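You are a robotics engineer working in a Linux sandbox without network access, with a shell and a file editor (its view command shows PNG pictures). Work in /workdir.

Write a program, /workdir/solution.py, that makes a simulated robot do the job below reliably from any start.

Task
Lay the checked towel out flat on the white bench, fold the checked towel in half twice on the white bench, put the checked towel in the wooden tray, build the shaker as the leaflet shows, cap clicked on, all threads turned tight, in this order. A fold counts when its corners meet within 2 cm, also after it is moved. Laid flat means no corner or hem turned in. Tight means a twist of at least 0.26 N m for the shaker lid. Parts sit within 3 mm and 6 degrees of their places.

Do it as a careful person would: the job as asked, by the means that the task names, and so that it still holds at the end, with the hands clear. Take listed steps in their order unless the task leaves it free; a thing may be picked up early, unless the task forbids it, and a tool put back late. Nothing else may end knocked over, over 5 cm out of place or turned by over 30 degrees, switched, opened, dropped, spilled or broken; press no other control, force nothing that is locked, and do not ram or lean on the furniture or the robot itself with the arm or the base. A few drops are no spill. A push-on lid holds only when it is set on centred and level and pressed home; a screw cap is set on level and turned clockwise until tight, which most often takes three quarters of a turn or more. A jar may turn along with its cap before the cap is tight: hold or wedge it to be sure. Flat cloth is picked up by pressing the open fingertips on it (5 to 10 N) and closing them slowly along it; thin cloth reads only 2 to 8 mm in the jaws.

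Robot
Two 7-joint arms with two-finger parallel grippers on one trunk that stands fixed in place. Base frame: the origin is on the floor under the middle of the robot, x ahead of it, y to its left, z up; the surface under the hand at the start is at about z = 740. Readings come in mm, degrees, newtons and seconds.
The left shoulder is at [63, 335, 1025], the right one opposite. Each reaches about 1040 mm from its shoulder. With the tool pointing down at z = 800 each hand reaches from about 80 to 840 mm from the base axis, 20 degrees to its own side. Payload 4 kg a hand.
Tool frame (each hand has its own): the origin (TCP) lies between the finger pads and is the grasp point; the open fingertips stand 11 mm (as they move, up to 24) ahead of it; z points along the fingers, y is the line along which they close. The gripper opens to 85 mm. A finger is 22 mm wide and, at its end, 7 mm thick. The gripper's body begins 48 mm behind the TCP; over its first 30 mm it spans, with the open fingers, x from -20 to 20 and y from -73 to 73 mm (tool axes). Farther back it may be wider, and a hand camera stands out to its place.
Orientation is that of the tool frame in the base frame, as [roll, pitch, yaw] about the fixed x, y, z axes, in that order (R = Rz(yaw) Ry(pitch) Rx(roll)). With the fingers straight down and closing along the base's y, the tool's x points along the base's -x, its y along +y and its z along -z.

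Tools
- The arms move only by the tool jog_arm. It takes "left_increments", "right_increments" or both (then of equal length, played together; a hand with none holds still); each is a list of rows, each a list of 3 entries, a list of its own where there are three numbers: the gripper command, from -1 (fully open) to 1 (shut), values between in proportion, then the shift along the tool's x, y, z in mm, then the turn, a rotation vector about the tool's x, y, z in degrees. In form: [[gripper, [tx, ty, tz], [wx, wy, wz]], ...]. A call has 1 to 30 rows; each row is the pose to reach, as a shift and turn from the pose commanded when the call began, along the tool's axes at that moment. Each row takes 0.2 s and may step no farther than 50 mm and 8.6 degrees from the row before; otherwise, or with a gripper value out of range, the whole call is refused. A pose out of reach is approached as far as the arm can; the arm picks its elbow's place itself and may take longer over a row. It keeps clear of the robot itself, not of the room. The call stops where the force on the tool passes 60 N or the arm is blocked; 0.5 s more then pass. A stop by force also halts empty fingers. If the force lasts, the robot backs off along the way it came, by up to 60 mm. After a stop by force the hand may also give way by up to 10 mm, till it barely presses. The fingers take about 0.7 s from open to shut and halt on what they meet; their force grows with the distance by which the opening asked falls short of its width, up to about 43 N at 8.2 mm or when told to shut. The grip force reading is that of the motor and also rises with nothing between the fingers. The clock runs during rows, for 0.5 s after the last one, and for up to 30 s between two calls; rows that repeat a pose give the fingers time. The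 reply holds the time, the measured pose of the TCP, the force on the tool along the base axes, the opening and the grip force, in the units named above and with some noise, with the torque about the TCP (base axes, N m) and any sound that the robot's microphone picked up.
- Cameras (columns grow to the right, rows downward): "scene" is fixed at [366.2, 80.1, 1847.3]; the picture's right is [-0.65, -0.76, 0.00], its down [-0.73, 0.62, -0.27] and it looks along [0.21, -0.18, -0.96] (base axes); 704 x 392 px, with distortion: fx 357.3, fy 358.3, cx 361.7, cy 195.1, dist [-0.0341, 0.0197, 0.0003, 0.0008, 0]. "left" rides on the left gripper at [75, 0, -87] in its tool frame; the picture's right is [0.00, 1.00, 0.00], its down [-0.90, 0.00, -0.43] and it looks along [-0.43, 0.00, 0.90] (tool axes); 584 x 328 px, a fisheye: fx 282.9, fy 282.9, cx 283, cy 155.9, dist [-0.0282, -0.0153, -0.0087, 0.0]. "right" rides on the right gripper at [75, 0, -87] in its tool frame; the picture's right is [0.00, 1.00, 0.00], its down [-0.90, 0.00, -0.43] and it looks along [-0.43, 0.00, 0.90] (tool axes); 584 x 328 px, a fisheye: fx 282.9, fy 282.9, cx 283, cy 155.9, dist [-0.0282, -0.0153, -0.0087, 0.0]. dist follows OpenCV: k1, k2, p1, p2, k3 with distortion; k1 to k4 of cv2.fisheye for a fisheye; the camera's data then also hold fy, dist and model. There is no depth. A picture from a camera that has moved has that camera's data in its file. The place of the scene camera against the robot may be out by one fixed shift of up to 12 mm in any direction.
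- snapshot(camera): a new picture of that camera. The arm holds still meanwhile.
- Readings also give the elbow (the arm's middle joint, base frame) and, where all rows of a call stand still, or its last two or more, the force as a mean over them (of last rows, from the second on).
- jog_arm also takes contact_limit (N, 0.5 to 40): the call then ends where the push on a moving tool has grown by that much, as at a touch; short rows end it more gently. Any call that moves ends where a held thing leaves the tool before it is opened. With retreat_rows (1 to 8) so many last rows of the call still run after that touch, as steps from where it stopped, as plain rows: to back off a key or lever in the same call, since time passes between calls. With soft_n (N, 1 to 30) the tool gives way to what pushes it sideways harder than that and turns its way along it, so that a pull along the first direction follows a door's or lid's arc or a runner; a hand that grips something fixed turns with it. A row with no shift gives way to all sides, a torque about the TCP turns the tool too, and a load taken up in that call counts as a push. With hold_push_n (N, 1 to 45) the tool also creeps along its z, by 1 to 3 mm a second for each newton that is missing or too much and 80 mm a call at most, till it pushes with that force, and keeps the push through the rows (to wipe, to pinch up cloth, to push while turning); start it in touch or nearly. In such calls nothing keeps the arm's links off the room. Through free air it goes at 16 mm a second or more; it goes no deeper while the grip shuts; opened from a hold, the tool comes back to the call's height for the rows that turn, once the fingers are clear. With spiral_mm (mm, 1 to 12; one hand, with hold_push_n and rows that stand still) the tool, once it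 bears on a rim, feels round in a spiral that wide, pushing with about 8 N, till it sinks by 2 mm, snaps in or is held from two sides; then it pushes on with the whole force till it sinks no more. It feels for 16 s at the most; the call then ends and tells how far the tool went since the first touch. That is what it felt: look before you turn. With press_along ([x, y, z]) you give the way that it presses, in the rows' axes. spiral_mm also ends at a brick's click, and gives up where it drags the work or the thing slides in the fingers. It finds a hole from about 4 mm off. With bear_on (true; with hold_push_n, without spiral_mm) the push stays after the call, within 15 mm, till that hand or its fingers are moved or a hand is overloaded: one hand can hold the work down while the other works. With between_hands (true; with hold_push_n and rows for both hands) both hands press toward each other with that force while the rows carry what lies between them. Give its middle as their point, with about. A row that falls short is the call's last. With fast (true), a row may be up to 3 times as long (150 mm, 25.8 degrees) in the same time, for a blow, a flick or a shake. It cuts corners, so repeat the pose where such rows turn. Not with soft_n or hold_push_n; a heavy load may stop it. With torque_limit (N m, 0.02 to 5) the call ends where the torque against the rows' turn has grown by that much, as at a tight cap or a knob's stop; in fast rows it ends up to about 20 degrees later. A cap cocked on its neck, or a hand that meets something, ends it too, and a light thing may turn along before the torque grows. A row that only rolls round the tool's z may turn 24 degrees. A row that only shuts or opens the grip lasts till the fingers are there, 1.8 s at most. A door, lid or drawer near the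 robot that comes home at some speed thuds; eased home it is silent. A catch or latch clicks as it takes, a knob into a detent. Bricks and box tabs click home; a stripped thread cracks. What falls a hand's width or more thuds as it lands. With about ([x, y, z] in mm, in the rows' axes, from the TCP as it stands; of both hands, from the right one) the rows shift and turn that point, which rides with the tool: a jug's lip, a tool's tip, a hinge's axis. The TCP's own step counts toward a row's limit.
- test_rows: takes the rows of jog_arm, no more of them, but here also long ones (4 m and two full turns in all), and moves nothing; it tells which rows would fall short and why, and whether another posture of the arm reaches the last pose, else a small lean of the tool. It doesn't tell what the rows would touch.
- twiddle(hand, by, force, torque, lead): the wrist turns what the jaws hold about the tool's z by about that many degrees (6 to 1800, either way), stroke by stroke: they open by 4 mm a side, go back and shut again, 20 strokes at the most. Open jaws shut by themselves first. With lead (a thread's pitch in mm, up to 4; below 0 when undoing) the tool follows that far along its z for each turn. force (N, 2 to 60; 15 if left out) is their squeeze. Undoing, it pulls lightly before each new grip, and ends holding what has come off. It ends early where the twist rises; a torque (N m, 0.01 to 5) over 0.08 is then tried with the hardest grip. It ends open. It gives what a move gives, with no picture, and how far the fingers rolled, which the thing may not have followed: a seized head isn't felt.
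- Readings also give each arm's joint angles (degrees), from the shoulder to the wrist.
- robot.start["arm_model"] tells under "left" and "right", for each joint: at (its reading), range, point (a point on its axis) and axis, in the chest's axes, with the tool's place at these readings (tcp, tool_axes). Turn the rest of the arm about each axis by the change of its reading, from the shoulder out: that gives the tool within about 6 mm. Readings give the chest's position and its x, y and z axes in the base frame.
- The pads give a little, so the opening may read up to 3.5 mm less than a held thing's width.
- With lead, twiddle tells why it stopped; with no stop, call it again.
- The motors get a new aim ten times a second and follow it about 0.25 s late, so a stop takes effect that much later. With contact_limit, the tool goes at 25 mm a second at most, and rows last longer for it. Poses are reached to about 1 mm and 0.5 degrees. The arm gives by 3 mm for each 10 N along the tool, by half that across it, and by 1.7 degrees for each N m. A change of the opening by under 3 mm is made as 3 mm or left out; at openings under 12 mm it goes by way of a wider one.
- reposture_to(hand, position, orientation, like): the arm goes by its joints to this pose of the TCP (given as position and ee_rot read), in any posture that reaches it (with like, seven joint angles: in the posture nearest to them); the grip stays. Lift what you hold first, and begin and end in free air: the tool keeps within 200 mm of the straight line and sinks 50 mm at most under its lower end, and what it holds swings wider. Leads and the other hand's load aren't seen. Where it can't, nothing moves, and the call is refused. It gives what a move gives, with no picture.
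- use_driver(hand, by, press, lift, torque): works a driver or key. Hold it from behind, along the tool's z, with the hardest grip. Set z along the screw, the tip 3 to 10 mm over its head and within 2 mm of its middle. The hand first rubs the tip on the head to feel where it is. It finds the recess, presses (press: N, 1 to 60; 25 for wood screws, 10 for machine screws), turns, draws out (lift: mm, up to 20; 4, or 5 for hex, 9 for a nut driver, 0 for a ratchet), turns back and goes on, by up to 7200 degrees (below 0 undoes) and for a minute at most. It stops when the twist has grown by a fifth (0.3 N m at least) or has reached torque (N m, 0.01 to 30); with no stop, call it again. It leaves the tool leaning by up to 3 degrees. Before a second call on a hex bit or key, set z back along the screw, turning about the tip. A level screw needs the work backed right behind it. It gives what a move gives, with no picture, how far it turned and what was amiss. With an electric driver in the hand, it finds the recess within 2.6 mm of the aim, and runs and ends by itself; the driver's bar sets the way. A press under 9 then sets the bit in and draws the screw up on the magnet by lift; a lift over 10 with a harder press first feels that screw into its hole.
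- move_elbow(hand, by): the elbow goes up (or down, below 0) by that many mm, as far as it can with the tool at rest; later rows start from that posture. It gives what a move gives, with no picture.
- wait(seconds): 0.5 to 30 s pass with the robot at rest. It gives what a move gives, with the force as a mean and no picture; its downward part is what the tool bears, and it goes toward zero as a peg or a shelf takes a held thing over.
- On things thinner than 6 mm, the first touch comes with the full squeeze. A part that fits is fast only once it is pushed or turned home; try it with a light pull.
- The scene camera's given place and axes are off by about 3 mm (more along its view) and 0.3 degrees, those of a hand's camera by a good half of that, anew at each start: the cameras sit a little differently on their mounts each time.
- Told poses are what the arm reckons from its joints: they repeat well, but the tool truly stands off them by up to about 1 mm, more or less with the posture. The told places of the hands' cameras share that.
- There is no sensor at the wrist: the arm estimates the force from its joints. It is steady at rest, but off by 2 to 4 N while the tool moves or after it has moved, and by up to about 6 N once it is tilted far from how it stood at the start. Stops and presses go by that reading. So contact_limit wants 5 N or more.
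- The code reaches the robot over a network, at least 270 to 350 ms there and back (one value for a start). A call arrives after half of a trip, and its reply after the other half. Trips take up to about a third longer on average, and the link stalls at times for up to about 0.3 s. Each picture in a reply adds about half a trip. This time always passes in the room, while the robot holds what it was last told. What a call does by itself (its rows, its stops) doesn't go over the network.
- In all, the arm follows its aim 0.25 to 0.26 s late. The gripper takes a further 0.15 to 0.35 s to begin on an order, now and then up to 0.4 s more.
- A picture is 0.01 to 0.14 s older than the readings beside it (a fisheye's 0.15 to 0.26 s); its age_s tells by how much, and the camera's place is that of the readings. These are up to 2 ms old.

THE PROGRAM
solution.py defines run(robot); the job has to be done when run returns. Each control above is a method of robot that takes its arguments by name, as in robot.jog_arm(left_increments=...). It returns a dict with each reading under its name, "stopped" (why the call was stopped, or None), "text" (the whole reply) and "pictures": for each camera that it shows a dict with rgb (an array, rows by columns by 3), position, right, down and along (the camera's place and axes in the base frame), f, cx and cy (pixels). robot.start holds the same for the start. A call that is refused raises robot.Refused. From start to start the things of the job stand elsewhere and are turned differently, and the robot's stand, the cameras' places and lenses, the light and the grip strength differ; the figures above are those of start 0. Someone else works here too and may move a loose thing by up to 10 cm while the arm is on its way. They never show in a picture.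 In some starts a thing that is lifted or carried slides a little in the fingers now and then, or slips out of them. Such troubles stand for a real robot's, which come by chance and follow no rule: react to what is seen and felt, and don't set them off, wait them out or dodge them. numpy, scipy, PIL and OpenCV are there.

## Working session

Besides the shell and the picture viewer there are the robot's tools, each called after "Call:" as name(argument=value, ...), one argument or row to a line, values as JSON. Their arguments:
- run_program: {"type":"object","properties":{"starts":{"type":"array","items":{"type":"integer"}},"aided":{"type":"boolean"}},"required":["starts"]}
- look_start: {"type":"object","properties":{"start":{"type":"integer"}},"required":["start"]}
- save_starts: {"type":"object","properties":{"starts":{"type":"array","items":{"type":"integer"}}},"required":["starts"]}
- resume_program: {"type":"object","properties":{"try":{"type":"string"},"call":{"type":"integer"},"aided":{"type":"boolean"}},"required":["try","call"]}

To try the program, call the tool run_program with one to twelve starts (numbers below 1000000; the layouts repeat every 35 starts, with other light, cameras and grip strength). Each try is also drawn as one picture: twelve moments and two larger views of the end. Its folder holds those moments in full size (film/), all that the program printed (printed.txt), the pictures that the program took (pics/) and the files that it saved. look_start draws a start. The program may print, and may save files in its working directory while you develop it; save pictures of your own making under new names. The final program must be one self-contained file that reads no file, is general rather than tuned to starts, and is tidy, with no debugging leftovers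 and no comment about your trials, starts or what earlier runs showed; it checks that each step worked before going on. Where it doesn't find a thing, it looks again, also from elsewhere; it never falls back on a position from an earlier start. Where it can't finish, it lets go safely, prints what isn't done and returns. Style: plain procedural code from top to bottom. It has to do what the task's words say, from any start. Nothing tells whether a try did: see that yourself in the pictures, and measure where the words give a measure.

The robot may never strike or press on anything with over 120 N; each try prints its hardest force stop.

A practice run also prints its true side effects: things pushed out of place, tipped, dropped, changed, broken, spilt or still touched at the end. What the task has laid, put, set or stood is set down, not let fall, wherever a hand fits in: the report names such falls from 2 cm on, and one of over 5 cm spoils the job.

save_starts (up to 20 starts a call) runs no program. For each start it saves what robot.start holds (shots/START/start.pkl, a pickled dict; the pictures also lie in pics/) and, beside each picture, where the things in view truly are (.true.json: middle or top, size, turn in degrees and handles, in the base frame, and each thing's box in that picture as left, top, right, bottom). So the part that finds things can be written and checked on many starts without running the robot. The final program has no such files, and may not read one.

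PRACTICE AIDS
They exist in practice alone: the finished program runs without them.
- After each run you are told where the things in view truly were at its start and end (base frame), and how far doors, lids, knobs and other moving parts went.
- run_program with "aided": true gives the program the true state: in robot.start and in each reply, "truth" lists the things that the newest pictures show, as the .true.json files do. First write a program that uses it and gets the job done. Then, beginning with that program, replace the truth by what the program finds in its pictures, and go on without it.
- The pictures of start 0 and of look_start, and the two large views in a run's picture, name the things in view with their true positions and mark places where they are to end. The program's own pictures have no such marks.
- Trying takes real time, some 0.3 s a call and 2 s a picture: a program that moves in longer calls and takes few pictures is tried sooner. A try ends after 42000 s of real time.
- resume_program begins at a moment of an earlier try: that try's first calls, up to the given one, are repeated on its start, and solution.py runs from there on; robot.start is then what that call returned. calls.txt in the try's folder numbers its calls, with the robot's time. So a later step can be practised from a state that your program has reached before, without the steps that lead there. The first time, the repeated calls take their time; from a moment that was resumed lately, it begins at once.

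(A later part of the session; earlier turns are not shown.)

```bash
cd /workdir; cat base.py; cat see.py; cat which.py
```

```text
import math
import time
import numpy as np
import cv2
from scipy.spatial.transform import Rotation as Rot
from scipy.optimize import least_squares

S = {}
LOG = open("log.txt", "w")
T0 = time.time()


def log(*a):
    print(*a, file=LOG, flush=True)


def rotz(deg):
    return Rot.from_euler("z", deg, degrees=True).as_matrix()


def rotv(v):
    return Rot.from_rotvec(np.asarray(v, float), degrees=True).as_matrix()


def down(yaw):
    return rotz(yaw) @ np.diag([1.0, -1.0, -1.0])


def note(reply, hands=("left", "right")):
    S["last"] = reply
    S["n"] = S.get("n", 0) + 1
    for h in hands:
        log(S["n"], "t", reply["t"], "w%.0f" % (time.time() - T0), h[0], reply[h + "_position"], reply[h + "_ee_rot"], "F", reply[h + "_force"], "M", reply[h + "_moment"], "gap", reply[h + "_finger_gap"], reply[h + "_finger_force"], "q", [round(v) for v in reply[h + "_joint angles"]], "el", [round(v) for v in reply[h + "_elbow"]], reply["stopped"] or "")
    for line in reply["text"].split("\n"):
        if not line.startswith(("t:", "left_", "right_", "chest", "left joints allow", "right joints allow", "hardest", "stops so far", "stopped")):
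            log("    >>", line)
    return reply


def pos(hand):
    return np.array(S["last"][hand + "_position"], float)


def rot(hand):
    return Rot.from_euler("xyz", S["last"][hand + "_ee_rot"], degrees=True).as_matrix()


def gap(hand):
    return S["last"][hand + "_finger_gap"]


def force(hand):
    return np.array(S["last"][hand + "_force"], float)


def joints(hand):
    return np.array(S["last"][hand + "_joint angles"], float)


def grip_for(mm):
    return float(np.clip(1 - 2 * mm / 85.0, -1, 1))


def forward(hand, q):
    m = S["model"][hand]
    r, t = np.eye(3), np.array(S["chest"], float)
    points = []
    for a, p, at, qi in zip(m["axis"], m["point"], m["at"], q):
        p = np.array(p)
        points.append(r @ p + t)
        ri = rotv(np.array(a) / np.linalg.norm(a) * (qi - at))
        t = t + r @ (p - ri @ p)
        r = r @ ri
    return r @ np.array(m["tcp"]) + t, r @ np.array(m["tool_axes"]).T, points


def posture(hand, p, r, q0=None):
    lim = np.array(S["model"][hand]["range"])
    best = None
    sh = np.array(S["model"][hand]["point"][1])
    az = math.degrees(math.atan2(p[1] - sh[1], p[0] - sh[0]))
    sign = S["model"][hand]["axis"][0][2]
    for q7 in ((0, 110, -110) if q0 is None else (None,)):
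        start = np.array([az * sign, 25, 0, 85, 0, 70, q7], float) if q0 is None else np.clip(q0, lim[:, 0] + 4, lim[:, 1] - 4)

        def res(q):
            pp, rr, _ = forward(hand, q)
            return np.r_[pp - p, 5 * Rot.from_matrix(rr @ r.T).as_rotvec(degrees=True), 0.05 * q[2]]
        f = least_squares(res, start, bounds=(lim[:, 0] + 3, lim[:, 1] - 3), max_nfev=40)
        if best is None or f.cost < best.cost - 0.1:
            best = f
        if best.cost < 0.05:
            break
    return best.x, best.cost


def by_joints(hand, q, p=None, r=None):
    if p is None:
        p, r, _ = forward(hand, q)
    return note(S["robot"].reposture_to(hand=hand, position=[float(v) for v in p], orientation=[float(v) for v in Rot.from_matrix(r).as_euler("xyz", degrees=True)], like=[float(v) for v in q]), [hand])


def repose(hand, p, r):
    p = np.array(p, float)
    q, cost = posture(hand, p, r)
    q0 = joints(hand)
    log("repose", hand, np.round(q), round(cost, 2))
    return by_joints(hand, q, p, r)


def tip_reach(g):
    return math.sqrt(57 ** 2 - (g / 2 - 5.5) ** 2) - 33


def rows_for(hand, path):
    p0, r0 = pos(hand), rot(hand)
    return [[grip_for(g), [float(v) for v in r0.T @ (p - p0)], [float(v) for v in Rot.from_matrix(r0.T @ r).as_rotvec(degrees=True)]] for p, r, g in path]


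def play(paths, **kw):
    fine = {h: [(pos(h), rot(h), 0)] for h in paths}
    for row in zip(*paths.values()):
        n = max(len(line(*fine[h][-1][:2], *to, step=48)) for h, to in zip(paths, row))
        for h, to in zip(paths, row):
            fine[h] += line(*fine[h][-1][:2], *to, step=48, n=n)
    paths = {h: path[1:] for h, path in fine.items()}
    n = len(next(iter(paths.values())))
    for i in range(0, n, 30):
        note(S["robot"].jog_arm(**{h + "_increments": rows_for(h, pa[i:i + 30]) for h, pa in paths.items()}, **kw), list(paths))
        for h, pa in paths.items():
            S[h] = pa[i:i + 30][-1][2]
        if S["last"]["stopped"]:
            break
    return S["last"]


def line(p0, r0, p, r, g, step=45, n=None):
    w = Rot.from_matrix(r @ r0.T).as_rotvec(degrees=True)
    n = max(n or 1, math.ceil(np.linalg.norm(p - p0) / step), math.ceil(np.linalg.norm(w) / 7.5))
    return [(p0 + (p - p0) * k / n, rotv(w * k / n) @ r0, g) for k in range(1, n + 1)]


def move(hand, p=None, r=None, g=None, step=45, **kw):
    p0, r0 = pos(hand), rot(hand)
    return play({hand: line(p0, r0, p0 if p is None else np.array(p, float), r0 if r is None else r, S[hand] if g is None else g, step)}, **kw)


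def snap(cam):
    S["n"] = S.get("n", 0) + 1
    log(S["n"], "snap", cam)
    return S["robot"].snapshot(camera=cam)["pictures"][cam]


def init(robot):
    S.update(n=0, robot=robot, last=robot.start, model=MODEL0 if "arm_model" not in robot.start else robot.start["arm_model"], chest=robot.start["chest position"])
    for h in ("left", "right"):
        S[h] = gap(h) if gap(h) > 8 else 0


MODEL0 = {'left': {'at': [29.48, 23.98, -8.57, 58.93, 3.53, 97.29, 143.11], 'range': [[-175.0, 175.0], [-126.0, 126.0], [-175.0, 175.0], [2.0, 145.0], [-175.0, 175.0], [-117.0, 117.0], [-175.0, 175.0]], 'point': [[60.0, 330.0, -128.4], [62.6, 334.7, 0.0], [140.2, 298.1, 192.2], [210.8, 251.0, 384.8], [372.3, 121.9, 411.7], [456.3, 58.7, 425.2], [456.3, 58.6, 257.8]], 'axis': [[0.0, 0.0, -1.0], [0.4922, 0.8705, 0.0], [0.3538, -0.2, 0.9137], [0.6052, 0.7938, -0.0605], [0.7934, -0.5952, 0.1273], [0.6, 0.8, 0.0005], [0.0006, 0.0002, -1.0]], 'slides': [False, False, False, False, False, False, False], 'tcp': [456.3, 58.6, 115.7], 'tool_axes': [[-1.0, -0.0004, -0.0006], [-0.0004, 1.0, 0.0002], [0.0006, 0.0002, -1.0]]}, 'right': {'at': [-30.87, 19.78, -52.69, 83.7, 15.72, 84.19, 158.25], 'range': [[-175.0, 175.0], [-126.0, 126.0], [-175.0, 175.0], [2.0, 145.0], [-175.0, 175.0], [-117.0, 117.0], [-175.0, 175.0]], 'point': [[60.0, -330.0, -128.4], [57.2, -334.6, 0.0], [115.1, -376.6, 198.0], [174.1, -407.4, 397.6], [364.6, -324.8, 378.4], [462.4, -285.5, 367.7], [462.5, -285.4, 200.3]], 'axis': [[0.0, 0.0, 1.0], [0.513, 0.8584, 0.0], [-0.2905, 0.1736, -0.941], [-0.3315, 0.9043, 0.2692], [-0.9241, -0.3687, 0.1007], [-0.3706, 0.9288, -0.0003], [-0.0007, 0.0001, 1.0]], 'slides': [False, False, False, False, False, False, False], 'tcp': [462.6, -285.4, 58.2], 'tool_axes': [[-1.0, -0.0001, -0.0007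], [-0.0001, 1.0, -0.0001], [0.0007, -0.0001, -1.0]]}}


def run(robot):
    init(robot)
    try:
        main(robot)
    except Exception:
        import traceback
        log(traceback.format_exc())
        print("EXC", traceback.format_exc().split("\n")[-2][:80])
PITCH = 39.0


def project(pic, points):
    d = np.asarray(points, float) - pic["position"]
    x, y, z = d @ np.array(pic["right"]), d @ np.array(pic["down"]), d @ np.array(pic["along"])
    r = np.hypot(x, y) + 1e-9
    t = np.arctan2(r, z)
    k = pic["dist"]
    if pic["model"] == "fisheye":
        bent = t * (1 + k[0] * t ** 2 + k[1] * t ** 4 + k[2] * t ** 6 + k[3] * t ** 8)
    else:
        a = np.tan(np.minimum(t, 1.2))
        bent = a * (1 + k[0] * a ** 2 + k[1] * a ** 4 + k[4] * a ** 6)
    bent = np.where(t > 1.05, 99, bent)
    return np.stack([pic["cx"] + pic["f"] * bent * x / r, pic["cy"] + pic["fy"] * bent * y / r], -1)


def sample(pic, points, image=None):
    uv = project(pic, points).astype(np.float32)
    image = pic["rgb"] if image is None else image
    flat = uv.reshape(-1, uv.shape[-2] if uv.ndim > 1 else 1, 2)
    out = cv2.remap(image.astype(np.float32), flat[..., 0], flat[..., 1], cv2.INTER_LINEAR, borderValue=(math.nan,) * 3)
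    return out.reshape(uv.shape[:-1] + image.shape[2:])


def grid(centre, half, z, step):
    a = np.arange(-half, half + step / 2, step)
    x, y = np.meshgrid(centre[0] + a, centre[1] + a, indexing="ij")
    return np.stack([x, y, np.full_like(x, z)], -1)


def dark_checks(pic, z):
    points = grid(np.array(pic["position"]) + 60 * np.array(pic["along"]), 330, z, 2.0)
    grey = sample(pic, points).mean(-1)
    seen = np.isfinite(grey)
    grey = cv2.GaussianBlur(np.where(seen, grey, 0), (0, 0), 1.3)
    lows = (grey <= cv2.erode(grey, np.ones((9, 9)))) & (cv2.erode(seen.astype(np.uint8), np.ones((11, 11))) > 0)
    lows[:12] = lows[-12:] = lows[:, :12] = lows[:, -12:] = False
    turn = np.arange(24) * math.pi / 12
    found = []
    for i, j in np.argwhere(lows):
        ring = grey[np.round(i + 8 * np.cos(turn)).astype(int), np.round(j + 8 * np.sin(turn)).astype(int)]
        if grey[i, j] < 0.62 * np.median(ring) and np.percentile(ring, 20) > 1.35 * grey[i, j]:
            weight = np.maximum(0.6 * grey[i, j] + 0.4 * np.percentile(ring, 20) - grey[i - 4:i + 5, j - 4:j + 5], 0)
            found.append(np.tensordot(weight, points[i - 4:i + 5, j - 4:j + 5, :2]) / weight.sum())
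    return found


def lattice(pics, z):
    dots = []
    for pic in pics:
        for p in dark_checks(pic, z):
            twin = [k for k, q in enumerate(dots) if np.linalg.norm(p - q) < 12]
            if twin:
                dots[twin[0]] = (dots[twin[0]] + p) / 2
            else:
                dots.append(p)
    dots = np.array(dots).reshape(-1, 2)
    best, tried = {}, set()
    for seed in range(len(dots)):
        d = dots - dots[seed]
        d = d[abs(np.linalg.norm(d, axis=1) - PITCH) < 5]
        if seed in tried or len(d) != 4:
            continue
        axes = np.array([d[d[:, 0].argmax()], d[d[:, 1].argmax()]])
        if abs(np.linalg.det(axes)) < 0.85 * PITCH ** 2:
            continue
        cells, used, todo = {(0, 0): dots[seed]}, {seed}, [(0, 0)]
        for i, j in todo:
            for step in ((1, 0), (-1, 0), (0, 1), (0, -1)):
                cell = (i + step[0], j + step[1])
                miss = np.linalg.norm(dots - cells[i, j] - step @ axes, axis=1)
                k = miss.argmin()
                if cell not in cells and k not in used and miss[k] < 11:
                    cells[cell] = dots[k]
                    used.add(k)
                    todo.append(cell)
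        tried |= used
        best = max(best, cells, key=len)
    return best


def disc(mm, step=2.0):
    n = int(mm / step) | 1
    return cv2.getStructuringElement(cv2.MORPH_ELLIPSE, (n, n))


def towel_mask(pics, centre, z, half=300):
    points = grid(centre, half, z, 2.0)
    stripes = np.zeros(points.shape[:2], np.uint8)
    nearest = np.full(points.shape[:2], 1e9)
    for pic in pics:
        rgb = sample(pic, points)
        seen = np.isfinite(rgb[..., 0])
        rgb = cv2.GaussianBlur(np.nan_to_num(rgb), (0, 0), 0.8)
        grey = rgb.mean(-1)
        white = np.median(rgb[seen & (grey > np.percentile(grey[seen], 60))], 0)
        tint = np.ptp(rgb / white, axis=-1)
        paper = cv2.morphologyEx(grey, cv2.MORPH_CLOSE, disc(26))
        away = np.where(cv2.erode(seen.astype(np.uint8), disc(10)) > 0, np.linalg.norm(points - pic["position"], axis=-1), 1e9)
        stripes[away < nearest] = ((grey < 0.82 * paper) & (paper > 0.6 * white.mean()) & (tint < 0.12))[away < nearest]
        nearest = np.minimum(nearest, away)
    stripes = cv2.morphologyEx(stripes, cv2.MORPH_OPEN, disc(6))
    mask = cv2.morphologyEx(cv2.morphologyEx(stripes, cv2.MORPH_CLOSE, disc(44)), cv2.MORPH_OPEN, disc(30))
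    count, labels = cv2.connectedComponents(mask)
    near = np.linalg.norm(points[..., :2] - centre[:2], axis=-1) < 150
    best = max(range(1, count), key=lambda k: (near & (labels == k)).sum(), default=-1)
    mask = (cv2.dilate((labels == best).astype(np.uint8), disc(26)) & cv2.morphologyEx(stripes, cv2.MORPH_CLOSE, disc(44))) > 0
    return mask, points


def far_edge(mask, points):
    rim = np.array([points[np.flatnonzero(mask[:, j])[-1], j, :2] for j in range(mask.shape[1]) if mask[:, j].any()])
    best = None
    for a in np.radians(np.arange(-40, 41, 2)):
        u, w = np.array([math.cos(a), math.sin(a)]), np.array([-math.sin(a), math.cos(a)])
        for c in np.arange((rim @ u).max() - 40, (rim @ u).max(), 2):
            on = abs(rim @ u - c) < 5
            score = np.sum(np.maximum(0, 1 - (rim @ u - c) ** 2 / 36))
            if on.any() and (best is None or score > best[0]):
                best = score, u, w, c
    _, u, w, c = best
    band = points[mask & (abs(points[..., :2] @ u - c + 35) < 30)][:, :2] @ w
    return u * c + w * (band.max() + band.min()) / 2, u, np.ptp(band)
TAB={3: [458.6, 39.6, 439.6, -319.6, 286.5, -81.1, 1806.8, 365.5, -319.3, 1221.8, 383.4, 38.1, 1241.5], 83: [452.1, 84.0, 455.4, -297.4, 276.9, 184.7, 1847.9, 379.1, -298.2, 1189.0, 376.2, 85.9, 1196.6], 106: [452.9, 77.6, 396.0, -234.2, 401.2, -282.0, 1819.9, 321.4, -233.2, 1191.2, 379.0, 76.0, 1210.0], 23: [459.9, 0.7, 427.7, -458.0, 380.5, -225.5, 1843.3, 351.8, -458.7, 1227.4, 384.1, 1.9, 1228.3], 33: [374.1, 32.1, 455.4, -431.2, 213.6, 121.2, 2143.4, 380.6, -430.3, 1199.7, 299.7, 31.1, 1131.9], 8: [372.3, 54.1, 473.4, -378.0, 274.5, 5.9, 1838.5, 399.0, -378.7, 1167.7, 295.7, 53.9, 1224.8], 5: [455.3, 66.7, 416.2, -349.8, 248.1, -9.9, 1777.4, 340.4, -350.3, 1195.5, 379.5, 68.1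, 1146.1], 17: [457.9, -32.6, 458.7, -464.8, 223.7, 702.2, 1211.0, 384.8, -464.9, 1206.0, 382.5, -34.4, 1240.3], 26: [459.3, 19.1, 448.1, -307.7, 381.7, -55.7, 1829.1, 373.5, -307.0, 1158.5, 384.3, 17.6, 1241.3], 27: [436.9, 143.4, 460.0, -289.3, 149.7, -3.6, 2157.5, 384.2, -290.8, 1149.1, 360.7, 145.1, 1204.2], 21: [456.7, 48.9, 469.9, -414.9, 211.0, 153.1, 2140.1, 395.6, -416.1, 1130.8, 379.9, 48.6, 1241.2], 71: [454.7, 69.6, 497.6, -381.9, 525.5, -814.3, 1468.2, 423.3, -382.0, 1166.8, 378.0, 68.5, 1138.6], 9: [542.5, -32.1, 411.7, -355.3, 339.1, -903.2, 1418.5, 336.3, -355.7, 1235.2, 466.5, -30.8, 1166.9], 48: [540.6, 58.3, 440.6, -319.0, 283.2, -32.7, 1882.2, 364.5, -318.4, 1207.6, 466.3, 59.0, 1170.5], 2: [454.6, 67.7, 392.2, -376.8, 400.7, 54.4, 1824.1, 317.6, -375.9, 1223.9, 380.7, 66.5, 1169.4], 11: [458.8, -29.2, 431.4, -455.2, 193.7, -16.9, 1804.3, 355.4, -454.6, 1139.1, 385.5, -27.9, 1241.2], 25: [457.2, 54.5, 375.3, -266.1, 392.9, -8.4, 1838.5, 299.3, -266.0, 1212.6, 382.8, 55.7, 1241.1], 13: [449.1, 102.0, 402.3, -365.6, 257.3, 27.5, 1871.4, 326.6, -366.5, 1231.6, 372.7, 103.5, 1164.5], 6: [371.1, 60.4, 380.6, -258.3, 313.2, -68.9, 1855.9, 304.8, -259.1, 1203.2, 295.4, 62.3, 1238.7], 14: [448.7, 101.7, 384.8, -251.4, 112.4, 3.1, 2161.6, 310.6, -252.6, 1233.5, 372.2, 100.8, 1168.9], 19: [539.4, 65.8, 403.3, -422.3, 295.2, -149.4, 1825.4, 327.2, -422.2, 1182.4, 465.3, 67.6, 1166.4], 29: [434.0, 151.6, 474.8, -264.4, 130.1, -592.7, 1975.2, 400.6, -263.3, 1148.7, 359.9, 150.3, 1225.0], 223: [538.5, 73.3, 387.7, -247.7, 17.6, 97.9, 2151.6, 313.2, -248.3, 1198.9, 461.8, 72.0, 1151.2], 30: [452.0, 81.3, 440.1, -319.2, 55.9, 25.2, 2162.0, 364.1, -318.5, 1196.4, 378.8, 82.4, 1205.0], 72: [457.4, 45.9, 408.8, -358.3, 229.6, -491.0, 2117.8, 333.7, -357.4, 1200.6, 383.4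, 45.9, 1237.4], 142: [541.1, 51.0, 454.0, -467.7, 265.8, -58.4, 1801.9, 379.3, -468.8, 1193.3, 464.0, 50.8, 1183.5], 24: [538.7, 71.8, 429.7, -333.5, 231.4, -6.6, 1827.2, 354.6, -332.0, 1221.3, 465.3, 70.4, 1173.4], 36: [449.3, 98.1, 460.0, -289.4, 315.0, 9.0, 1821.5, 384.6, -290.2, 1152.8, 372.8, 99.4, 1140.1], 118: [541.7, 38.2, 439.0, -320.0, 265.7, -74.7, 1877.9, 365.1, -319.5, 1139.5, 467.1, 36.5, 1187.1], 188: [448.4, 99.7, 457.6, -293.6, 286.2, 78.3, 1872.9, 381.9, -292.6, 1157.6, 374.4, 100.7, 1205.3], 7: [539.9, 61.0, 442.4, -316.3, 347.7, -41.8, 1821.9, 368.1, -315.6, 1207.0, 465.4, 59.5, 1171.8], 0: [456.6, 58.6, 462.7, -285.5, 366.2, 80.1, 1847.3, 386.7, -284.8, 1170.0, 382.4, 59.3, 1228.1], 141: [453.7, 73.3, 452.7, -299.7, 350.8, -16.2, 1834.1, 376.8, -299.6, 1158.3, 379.6, 74.7, 1141.8], 31: [459.7, 22.2, 440.3, -318.6, 314.2, 556.4, 1552.8, 365.1, -317.5, 1163.8, 386.1, 20.8, 1241.0], 22: [369.5, 65.9, 482.6, -398.0, 323.6, -80.4, 1822.6, 406.5, -399.1, 1164.2, 293.6, 67.4, 1223.5], 20: [459.1, -22.4, 459.7, -378.3, 169.2, 650.5, 1416.7, 384.6, -377.5, 1174.2, 385.5, -23.1, 1241.1], 10: [580.1, 34.1, 421.6, -343.3, 222.6, -36.4, 1844.9, 347.2, -342.6, 1199.5, 505.7, 32.5, 1143.9], 18: [441.3, 132.3, 472.4, -331.3, 163.4, 168.3, 2168.0, 396.6, -330.9, 1172.9, 367.2, 133.1, 1201.7], 15: [541.8, 42.8, 454.8, -297.4, 252.1, -809.5, 1960.2, 378.6, -298.2, 1190.2, 466.2, 44.5, 1178.7], 32: [444.9, 116.5, 486.5, -312.5, 408.6, -35.3, 1854.2, 411.7, -314.0, 1152.3, 367.8, 116.7, 1151.6], 37: [460.3, -10.5, 475.7, -524.6, 326.7, -237.5, 1825.0, 400.7, -523.3, 1146.7, 386.9, -11.3, 1241.0], 12: [445.0, 115.5, 463.6, -283.4, 237.3, 9.6, 1801.9, 388.7, -284.6, 1176.2, 368.3, 115.8, 1162.9], 107: [538.3, 73.5, 415.8, -350.2, 383.3, 618.1, 1398.0, 341.4, -349.9, 1192.0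, 463.1, 72.3, 1151.7], 16: [460.3, 0.5, 430.2, -456.0, 299.2, -91.5, 1840.2, 355.3, -457.0, 1203.4, 383.5, 0.3, 1240.8], 4: [455.9, 58.0, 463.6, -282.9, 199.4, 32.2, 1803.9, 389.6, -283.1, 1186.6, 380.7, 56.5, 1241.2], 1: [360.8, 107.8, 459.0, -291.3, 373.5, -20.6, 1840.6, 384.5, -290.7, 1189.9, 285.7, 106.3, 1235.7], 28: [458.7, 33.1, 433.2, -327.5, 257.4, 607.1, 1425.0, 357.5, -328.6, 1198.6, 382.7, 34.8, 1239.0], 34: [438.4, 138.8, 481.0, -252.3, 325.9, 41.8, 1820.7, 405.4, -253.4, 1147.4, 361.8, 140.2, 1133.4], 153: [540.7, 56.0, 447.0, -309.6, 276.4, 52.1, 1873.9, 370.9, -309.0, 1209.9, 466.4, 57.0, 1181.0]}
def which(robot):
    st=robot.start
    v=np.array(st['left_position'][:2]+st['right_position'][:2]+list(st['pictures']['scene']['position'])+list(st['pictures']['right']['position'])+list(st['pictures']['left']['position']))
    return min(TAB,key=lambda s:np.linalg.norm(np.array(TAB[s])-v))
def tru(name,reply=None):
    for t in (reply or S['last']).get('truth',[]):
        if t['name']==name: return t
def tw(tag='',cam=None):
    r=S['last']
    if cam:
        S['n']+=1;r=S['shot']=S['robot'].snapshot(camera=cam)
    t=tru('checked towel',r)
    if t: log('   TW',tag,S['n'],[[int(a) for a in c] for c in t['own_corners']],t['lies_open'],t['top_z'])
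    return np.array(t['own_corners']) if t else None
def unit(v):
    v=np.array(v,float);return v/np.linalg.norm(v)
def yaw_for(axis,near):
    y=math.degrees(math.atan2(axis[1],axis[0]))+90
    return (y-near+90)%180-90+near
def mirror(p,a,b):
    u=unit(b-a);d=p-a;return a+2*(d@u)*u-d
```

```bash
cd /workdir; cat c3.py; cat t19.py
```

```text
SHOULDER = {"left": np.array([63.0, 335.0, 1025.0]), "right": np.array([63.0, -335.0, 1025.0])}
UP = np.array([0.0, 0.0, 1.0])
H = ("left", "right")
AIM = {}


def azimuth(hand, p):
    d = np.asarray(p)[:2] - SHOULDER[hand][:2]
    return math.degrees(math.atan2(d[1], d[0]))


def heading(deg):
    return np.array([math.cos(math.radians(deg)), math.sin(math.radians(deg)), 0.0])


def lean(hand, p, yaw, base=(0, 0, 0)):
    axis = heading(azimuth(hand, p) - 90)
    r0 = rotv(base) @ down(yaw)
    span = lambda t: np.linalg.norm(p - 309.5 * (rotv(axis * t) @ r0)[:, 2] - SHOULDER[hand])
    t = 0.0
    while span(t) > 720 and t < 75:
        t += 0.5
    while span(t) < 310 and t > -45:
        t -= 0.5
    return rotv(axis * t) @ r0


def tip(hand):
    return pos(hand) + 24 * rot(hand)[:, 2]


def tip_pose(hand, t, yaw, base=(0, 0, 0), g=0):
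    r = lean(hand, t + 24 * UP, yaw, base)
    return t - tip_reach(g) * r[:, 2], r


def glide(goals, g=None):
    n = max(len(line(pos(h), rot(h), p, r, 0)) for h, (p, r) in goals.items())
    play({h: line(pos(h), rot(h), p, r, S[h] if g is None else g, n=n) for h, (p, r) in goals.items()})


def both_to(goals, g=None):
    turning = [h for h, (p, r) in goals.items() if Rot.from_matrix(r @ rot(h).T).magnitude() > 0.9]
    if turning and len(goals) == 2 and abs(pos('left')[1] - pos('right')[1]) < 150:
        glide({h: (p, lean(h, p, *AIM[h])) for h, (p, r) in goals.items()}, g)
    for h in turning:
        repose(h, np.r_[pos(h)[:2], max(pos(h)[2] - 40, 900)] if len(goals) == 2 else np.r_[goals[h][0][:2], 900], goals[h][1])
    glide(goals, g)


def pinch(spots, g0, push=7):
    AIM.update({h: s[1:] for h, s in spots.items()})
    goal = {h: tip_pose(h, np.r_[c, 748.0], yaw, base, g0) for h, (c, yaw, base) in spots.items()}
    n = max(3, max(math.ceil(np.linalg.norm(p - pos(h)) / 18) for h, (p, r) in goal.items()))
    play({h: line(pos(h), rot(h), p, r, g0, n=n) + [(p, r, g0)] * 2 for h, (p, r) in goal.items()})
    f = float(np.clip(push + np.mean([force(h)[2] for h in spots]), push - 3, push + 7))
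    paths = {}
    for h in spots:
        p, r = pos(h), rot(h)
        paths[h] = [(p, r, g0)] * (3 + push // 6) + [(p + r[:, 2] * (tip_reach(g0) - tip_reach(g)), r, g) for g in np.linspace(g0, 13, int((g0 - 13) / 5) + 1)[1:]]
    play(paths, hold_push_n=f)
    clamp(list(spots))
    log("   NIP", g0, [(h, gap(h), S["last"][h + "_finger_force"]) for h in spots])
    return all(gap(h) > 0.5 for h in spots)


def clamp(hands):
    play({h: [(pos(h), rot(h), 6), (pos(h) + 3 * UP, rot(h), 6), (pos(h) + 3 * UP, rot(h), 0), (pos(h) + 3 * UP, rot(h), 0)] for h in hands})
    for _ in range(3):
        weak = [h for h in hands if S["last"][h + "_finger_force"] < 19]
        if weak:
            log('   >> weak', [(gap(h), S["last"][h + "_finger_force"]) for h in weak])
            play({h: [(pos(h) + UP, rot(h), gap(h) + 4), (pos(h) + UP, rot(h), 0), (pos(h) + UP, rot(h), 0)] for h in weak})


def take(spots, gs, push=7):
    both_to({h: tip_pose(h, np.r_[c, 800], yaw, base) for h, (c, yaw, base) in spots.items()}, gs[0])
    for g in gs:
        if pinch(spots, g, push):
            return
        spots = {h: s for h, s in spots.items() if gap(h) <= 0.5}
        play({h: [(pos(h), rot(h), g)] * 2 for h in spots})
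    raise RuntimeError("no cloth")


def sweep(curves, n, yaws={}, bases={}):
    paths = {}
    for h, curve in curves.items():
        t0, (y0, b0) = tip(h), AIM[h]
        AIM[h] = y1, b1 = yaws.get(h, y0), bases.get(h, b0)
        turn = (y1 - y0 + 180) % 360 - 180
        fix = Rot.from_matrix(rot(h) @ tip_pose(h, t0, y0, b0)[1].T).as_rotvec(degrees=True)
        paths[h] = []
        for s in np.arange(1, n + 1) / n:
            t = curve(s, t0)
            r = rotv(fix * (1 - s)) @ tip_pose(h, t, y0 + turn * s, np.multiply(b0, 1 - s) + np.multiply(b1, s))[1]
            paths[h].append((t - 24 * r[:, 2], r, 0))
    play(paths)
    if any(gap(h) < 0.4 for h in curves):
        tw("LOST", "scene")
        raise RuntimeError("lost")


def straight(to):
    return lambda s, t0: t0 + (np.array(to) - t0) * s


def trail(to, power=1.35):
    return lambda s, t0: t0 + (np.array(to) - t0) * np.array([1 - (1 - s) ** power] * 2 + [s])


def let_go(hands, g=30, up=90):
    play({h: [(pos(h), rot(h), g)] * 3 + line(pos(h), rot(h), pos(h) + (UP - rot(h)[:, 2]) * up / 2, rot(h), g, n=5) for h in hands})


def unpinch(hands, out, shift=24, push=6, g1=43):
    play({h: [(pos(h), rot(h), 0)] * 2 for h in hands})
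    f = float(np.clip(push + np.mean([force(h)[2] for h in hands]), 4, 14))
    play({h: [(pos(h), rot(h), 0)] * 3 + [(pos(h) + out * shift * g / 45, rot(h), g) for g in [13, *range(13, g1 + 1, 6), g1]] for h in hands}, hold_push_n=f)
    let_go(hands, g1, 70)


def look(c, tag, z=1000):
    g = {h: (np.r_[c + [0, s * 125], z], rotv([-25 * s, 0, 0]) @ down(-90 * s)) for h, s in zip(H, (1, -1))}
    both_to({h: g[h] for h in (H[::-1] if tag == 'start' else H)}, 85)
    a = snap('left')
    T = tw(tag, 'right')[:, :2]
    S['pics'] = [a, S['shot']['pictures']['right']]
    return T


Z0 = (0, 0, 0)
def unfold(o, v):
    if joints("right")[1] < 0 or S["last"]["right_elbow"][1] < -450:
        note(S["robot"].move_elbow(hand="right", by=120), ["right"])
    repose('left', [430, 200, 1080], down(-120))
    c=o + [-130, -325]
    repose('right', np.r_[c-[0,125],1000], rotv([25, 0, 0]) @ down(90))
    A, B, C, D = look(c, 'start')
    lf = tru('shaker leaflet', S['shot']); d = math.radians(lf['yaw'] + 90)
    foot = min(lf['centre'][0] - 96.5 / math.cos(d) - math.tan(d) * (o[1] - 315 + y - lf['centre'][1]) for y in (-156, 156))
    edge = o[0] - 350; far = min(foot - 6, edge + 465); log('   >> foot', foot - o[0], 'far', far - o[0])
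    o = A + [333, 167]
    take({'left': (o + [-97, -186], -90, Z0), 'right': (o + [-60, -466], 90, Z0)}, (50, 58, 66))
    yl = o[1] - 186; yr = o[1] - 462
    sweep({'left': straight([o[0] - 130, yl, 1030]), 'right': straight([o[0] - 130, yr, 1065])}, 12)
    sweep({'left': straight([o[0] + 30, yl, 1010]), 'right': straight([o[0] + 30, yr, 1045])}, 7)
    sweep({'left': trail([o[0] - 225, yl, 775]), 'right': trail([o[0] - 260, yr, 800])}, 14)
    let_go(H, 45, 80)
    A, B, C, D = look(o + [-150, -325], 'l1')
    w = unit(A - B); u = -np.array([w[1], -w[0]])
    i, g = v['hem']
    take({'left': (A + u * i - w * 12, yaw_for(u, -90), Z0), 'right': (B + u * i + w * 12, yaw_for(u, 90), Z0)}, (g, g + 6, g + 12))
    tw('l2 pinched', 'right')
    d = min(288, np.linalg.norm(tip('left') - tip('right')))
    ys = (o[1] - 315 + d / 2, o[1] - 315 - d / 2)
    to = lambda how, x, z, *a: {h: how([x, y, z], *a) for h, y in zip(H, ys)}
    sweep(to(trail, edge - 25, 1185, 0.8), 22, {'left': -90, 'right': 90})
    sweep(to(straight, edge - 20, 1000), 6)
    sweep(to(trail, far - i - 12, 765, 1.0), 22)
    sweep(to(straight, far - i - 12, 748), 2)
    if v['un']:
        unpinch(H, np.array([1, 0, 0.]), v['un'])
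    else:
        play({h: [(pos(h), rot(h), 14)] * 2 + line(pos(h), rot(h), pos(h) + [22, 0, 0], rot(h), 14, n=4) + line(pos(h) + [22, 0, 0], rot(h), pos(h) + [5, 0, 70], rot(h), 30, n=4) for h in H})
    T = look(o + [-130, -315], 'flat')
    if tru('checked towel', S['shot'])['lies_open'] < 0.9: raise RuntimeError('not flat')
    return T, edge


def fold1(o, v, T, edge):
    L = lattice(S['pics'], 742); I = np.array(list(L))
    i1 = max(i for i in I[:, 0] if (I[:, 0] == i).sum() >= 4); j1 = max(j for j in I[:, 1] if (I[:, 1] == j).sum() >= 5)
    rows = [i for i in set(I[:, 0]) if (i, j1) in L and (i, j1 - 7) in L]
    im = min(rows, key=lambda i: abs(L[i, j1][0] + L[i, j1 - 7][0] - T[:, 0].sum() / 2))
    log('   >> rows', i1 - im, sorted(int(i - im) for i in rows))
    a, b = L[im, j1], L[im, j1 - 7]; w = unit(a - b); u = np.array([w[1], -w[0]])
    log('   >> mid', a, b, (T[0]+T[3])/2, (T[1]+T[2])/2)
    take({'left': (a + u * 4 - w * 13, yaw_for(u, -90), Z0), 'right': (b + u * 5 - w * 14, yaw_for(u, 90), Z0)}, (44, 50, 56))
    d = np.linalg.norm(tip('left') - tip('right'))
    t = tru('linen tray', S['robot'].start)
    rim = min(c[1] for c in [np.array(t['top']) + rotz(t['yaw']) @ [110, k, 0] for k in np.linspace(-145, 145, 30)] if c[0] < edge + 230 or c[0] < t['top'][0] - 120)
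    cy = min(o[1] - 315, rim - 157 - 30); log('   >> cy', cy - o[1], rim - o[1])
    ys = (cy + d / 2, cy - d / 2)
    to = lambda how, x, z, *a: {h: how([x, y, z], *a) for h, y in zip(H, ys)}
    sweep(to(straight, tip('left')[0], 990), 10, {'left': -90, 'right': 90})
    sweep(to(straight, edge - 40, 990), 9)
    sweep(to(straight, edge - 20, 900), 4)
    hem = edge - v['hang']
    sweep(to(trail, hem + 204, 752, 1.0), 16, bases={h: (0, 20, 0) for h in H})
    let_go(H, 30, 80)
    return look(np.array([max(hem + 170, 400), cy]), 'f1')
def scoop(h, p, yaw, inward, g0, inset, thick, push=6, share=0.5):
    def at(g, lead=0):
        tilt = min(10, math.degrees(math.asin(min(1, thick / (g + 7)))))
        AIM[h] = (yaw, np.cross(np.r_[inward, 0], UP) * tilt)
        return (*tip_pose(h, np.r_[p + inward * (inset - g0 / 2 + (g0 - g) * share), 749.0], *AIM[h], g), max(13, g - lead))
    top = at(g0)
    glide({h: (top[0] + 50 * UP, top[1])}, g0)
    play({h: line(pos(h), rot(h), *top, n=3) + [top] * 2})
    f = float(np.clip(push + force(h)[2], 4, 16))
    play({h: [top] * 3 + [at(g, 5) for g in np.linspace(g0, 13, int((g0 - 13) / 5) + 1)]}, hold_push_n=f, press_along=[float(a) for a in -rot(h)[2]])
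    clamp([h])
    log('   NIP scoop', gap(h), S["last"][h + "_finger_force"])
    return gap(h) > 1.2



def check_at(L, i, j):
    I, P = np.array(list(L), float), np.array(list(L.values()))
    axes = np.linalg.lstsq(np.c_[I, np.ones(len(I))], P, rcond=None)[0][:2]
    k = (abs(I - [i, j]) @ [1, 2]).argmin()
    return P[k] + ([i, j] - I[k]) @ axes, unit(axes[0]), unit(axes[1])


def rod_ends():
    L = lattice(S['pics'], 748); I = np.array(list(L))
    i1 = max(i for i in I[:, 0] if (I[:, 0] == i).sum() >= 4); j0 = min(j for j in I[:, 1] if (I[:, 1] == j).sum() >= 3)
    a, u, w = check_at(L, i1, j0 + 7); b = check_at(L, i1, j0)[0]
    w = unit(a - b)
    log('   >> rod', a, b, len(L), (i1, j0 + 7) in L)
    return a + 5 * w + 3 * u, b - 32 * w + 3 * u, w


def side_pose(h, t, phi):
    psi = S['psi'][h]
    while psi < 30 and np.linalg.norm(t - 333 * (rotv([phi, 0, 0]) @ rotv([0, psi, 0]) @ down(0))[:, 2] - SHOULDER[h]) < 300:
        psi += 0.5
    return lean(h, t + 24 * UP, 0, Rot.from_matrix(rotv([phi, 0, 0]) @ rotv([0, psi, 0])).as_rotvec(degrees=True))


def by_finger(t, r, g, side):
    return t - r[:, 2] * tip_reach(g) + side * r[:, 1] * g / 2, r, g


def corner_grip(x, y, b):
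    h = 'left'; g0 = 70
    r = side_pose(h, np.array([x, y, 735.]), -28)
    at = lambda dy, z, g: by_finger(np.array([x + r[0, 2] * (742 - z + 6), y + dy, z]), r, g, 1)
    z0 = 731 - 0.88 * b
    p = at(16, z0 - 9, g0)
    repose(h, p[0] + [20, 0, 130], r)
    move(h, p[0] + [0, 0, 70], r, g0)
    path = line(pos(h), rot(h), *p, n=3) + line(p[0], r, *at(-0.47 * b, z0, g0), n=3)
    path += [at(-b * (0.47 + 0.53 * k * k), z0 + (747 - z0) * k, g0) for k in (0.25, 0.5, 0.75, 1, 1)]
    play({h: path + [at(-b, 747, g) for g in (56, 42, 28, 13, 13)] + [at(-b, 747, 0)] * 3})
    if S['last']['left_finger_force'] < 19: clamp([h])
    log('   NIP corner', gap(h), S["last"][h + "_finger_force"])


def carry(knots, n):
    paths = {}
    for h, curve in knots.items():
        t0 = tip(h)
        fix = Rot.from_matrix(rot(h) @ side_pose(h, t0, curve(0, t0)[1]).T).as_rotvec(degrees=True)
        paths[h] = []
        for s in np.arange(1, n + 1) / n:
            t, phi = curve(s, t0)
            r = rotv(fix * (1 - s)) @ side_pose(h, t, phi)
            paths[h].append((t - 24 * r[:, 2], r, 0))
    play(paths)


def fold2(o, v, T, edge):
    A, B, C, D = T
    RL, RR, w = rod_ends(); u = np.array([w[1], -w[0]])
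    yl = max(A[1], D[1]); nr = (B + C) / 2; bite = v['bite']
    S['psi'] = dict(left=max(0, math.degrees(math.asin((300 - edge + 15) / 333))), right=0)
    move('right', np.r_[max(RL[0], 380), RR[1], 1000])
    corner_grip(edge - 15, yl, bite)
    tw('c shut', 'left')
    repose('right', np.r_[RL - w * 200, 930], down(0))
    g0, inset, thick, share = v['sc']
    for k in range(3):
        if scoop('right', RL - u * 12 + w * 6 * k, yaw_for(-w, 0), -w, g0 + 6 * k, inset + 6 * k, thick, 7, share): break
        let_go(['right'], g0, 40)
    tw('f2 pinched', 'right')
    if min(gap('left'), gap('right')) < 0.5: raise RuntimeError('no grip')
    dy = v['dy']
    inl = {'left': bite, 'right': v['inl']}
    go = lambda d, a, b: (lambda s, t0: (t0 + np.array(d) * [s, s, min(1, 3 * s)], a + (b - a) * s))
    carry({'left': go([0, dy, 36], -28, -28), 'right': go([0, dy, 36], 0, -15)}, 8)
    ends = {'left': np.r_[tip('left')[0], nr[1] + dy + bite, 751], 'right': np.r_[tip('right')[0], RR[1] + dy + inl['right'], v['zr']]}
    starts = {h: tip(h) for h in H}
    def arc(h, a, b):
        p0, p1 = (-28, v['lean']) if h == 'left' else (-15, v['lean'] + 10)
        def at(k):
            to, m = ends[h], (ends[h] + starts[h]) / 2
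            return m + (m - to) * math.cos(math.pi * k) + UP * v['h'] * (m[1] - to[1]) * math.sin(math.pi * k)
        return lambda s, t0: (at(a + (b - a) * s) + (t0 - at(a)) * (1 - s), p0 + (p1 - p0) * (a + (b - a) * s))
    carry({h: arc(h, 0, 0.55) for h in H}, 11)
    T = tw('f2 dragged', 'left')[:, :2]; snap('right')
    nr2 = (T[1] + T[2]) / 2
    log('   >> base moved', nr2 - nr, dy)
    for h in H: ends[h] += np.r_[nr2[0] - nr[0], nr2[1] - nr[1] - dy - v['over'], 0]
    carry({h: arc(h, 0.55, 1) for h in H}, 12)
    tw('f2 laid', 'left'); snap('right')
    g1, side, dz, travel = v['rel']
    hold = {h: (tip(h), rot(h)) for h in H}
    rise = lambda h, g: UP * max(0, -g * hold[h][1][2, 1])
    play({h: [by_finger(t + rise(h, g) + [0, g * (1 - side) / 2, 0], r, g, 1) for g in (13, 13, (13 + g1) / 2, g1, g1, g1)] for h, (t, r) in hold.items()})
    tw('f2 open', 'left')
    play({h: [(pos(h) + [0, -travel * k / 6, dz], rot(h), g1) for k in (0, 1, 2, 3, 4, 5, 6, 6)] for h in H})
    tw('f2 wiped', 'left')
    c = np.array([nr2[0] + 113, nr2[1] + 78])
    play({h: line(pos(h), rot(h), pos(h) + [0, 0, 50], rot(h), g1, n=4) for h in H})
    up = {h: pos(h) + [0, 60, 80] for h in H}
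    glide({h: (up[h], side_pose(h, up[h], 0 if h == 'left' else 10)) for h in H})
    move('right', np.r_[up['right'][0], o[1] - 520, 1000], down(0))
    q = np.r_[c + [-10, 40], 960]
    move('left', q, lean('left', q, 0), 60)
    T = tw('f2', 'left')
    S['pics'] = [S['shot']['pictures']['left']] * 2
    return T[:, :2], c


def stow(o, v, T, c):
    t = tru('linen tray', S['shot']) or tru('linen tray', S['robot'].start)
    mask, pts = towel_mask(S['pics'], c, 750)
    x = c[0] + v['sx']
    ys = [pts[i, np.flatnonzero(mask[i])[-1], 1] for i in range(mask.shape[0]) if mask[i].any() and abs(pts[i, 0, 0] - x) < 30]
    sp = np.array([x, np.median(ys)]); log('   >> spine', sp, c)
    g0, inset, thick, share = v['sp']
    for k in range(2):
        if scoop('left', sp - [0, 10 * k], 0, np.array([0, -1.]), g0, inset, thick, 6, share): break
        let_go(['left'], 50, 40)
    tw('t pinched', 'left')
    d = heading(t['yaw'] + 180)[:2]; tc = np.array(t['top'][:2]); yaw = t['yaw'] + 90
    end = tc + d * 82 + heading(yaw)[:2] * v['sx']
    t0 = tip('left')[:2]
    def bez(s, _):
        k = np.linalg.norm(end - t0) / 3
        q = (1 - s) ** 3 * t0 + 3 * s * (1 - s) ** 2 * (t0 + [0, k * 0.5]) + 3 * s * s * (1 - s) * (end - d * k * 1.8) + s ** 3 * end
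        return np.r_[q, 748 + (v['z'] - 748) * min(1, s * 6, (1 - s) * 5 + 0.15)]
    sweep({'left': lambda s, t: bez(s / 2, t)}, 12, {'left': yaw}, {'left': Z0})
    tw('t half', 'left')
    sweep({'left': lambda s, t: bez(0.5 + s / 2, t)}, 12)
    tw('t laid', 'left')
    t, r = tip('left'), rot('left')
    play({'left': [by_finger(t + np.r_[d, 0] * min(10, g * 0.5), r, g, 1) for g in (13, 13, 20, 26, 26)]})
    move('left', pos('left') + 60 * UP, step=15)
    move('left', np.r_[tc - [20, 0], 990], down(0), 85)
    tw('stowed', 'left')


def main(robot):
    S1, S2 = (44, 34, 2, 0.5), (40, 28, 2, 0.5)
    P1, P2, P3 = (48, 30, 2, 0), (48, 32, 3, 0.25), (54, 38, 1, 0)
    R1, R2, R3, R4 = (14, 0, 0, 26), (30, 1, 2, 24), (30, 1, 7, 24), (24, -1, 4, 40)
    V = lambda sc, bite, dy, h, lean, rel, sp, z, sx: dict(hem=(20, 46), un=0, hang=28, sc=sc, inl=sc[1] - 12, zr=760, bite=bite, dy=dy, h=h, over=2, lean=lean, rel=rel, sp=sp, z=z, sx=sx)
    v = {0: V(S1, 18, 60, 0.75, 0, R1, P1, 810, 0), 9: V(S2, 18, 60, 0.75, 0, R2, P2, 810, 10), 24: V(S1, 18, 60, 0.9, 0, R3, P3, 810, 0),
         20: V(S2, 22, 60, 0.75, 10, R1, P2, 800, 10), 11: V(S1, 22, 60, 0.9, 0, R2, P3, 810, 10), 7: V(S2, 22, 60, 0.75, 10, R3, P1, 800, 0),
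         27: V(S1, 18, 60, 0.9, 12, R1, P3, 820, 20), 1: V(S2, 18, 60, 0.6, 10, R2, P1, 810, 20), 12: V(S1, 22, 60, 0.75, 0, R4, P2, 820, 0),
         2: V(S2, 14, 60, 0.75, 0, R3, P1, 810, 10), 14: V(S1, 18, 60, 0.6, 0, R4, P2, 800, 0), 17: V(S2, 14, 60, 0.9, 0, R1, P3, 810, 10)}[which(robot)]
    o = np.array(tru('white bench')['top'][:2])
    T, edge = unfold(o, v)
    T = fold1(o, v, T, edge)
    T, c = fold2(o, v, T, edge)
    stow(o, v, T, c)
```

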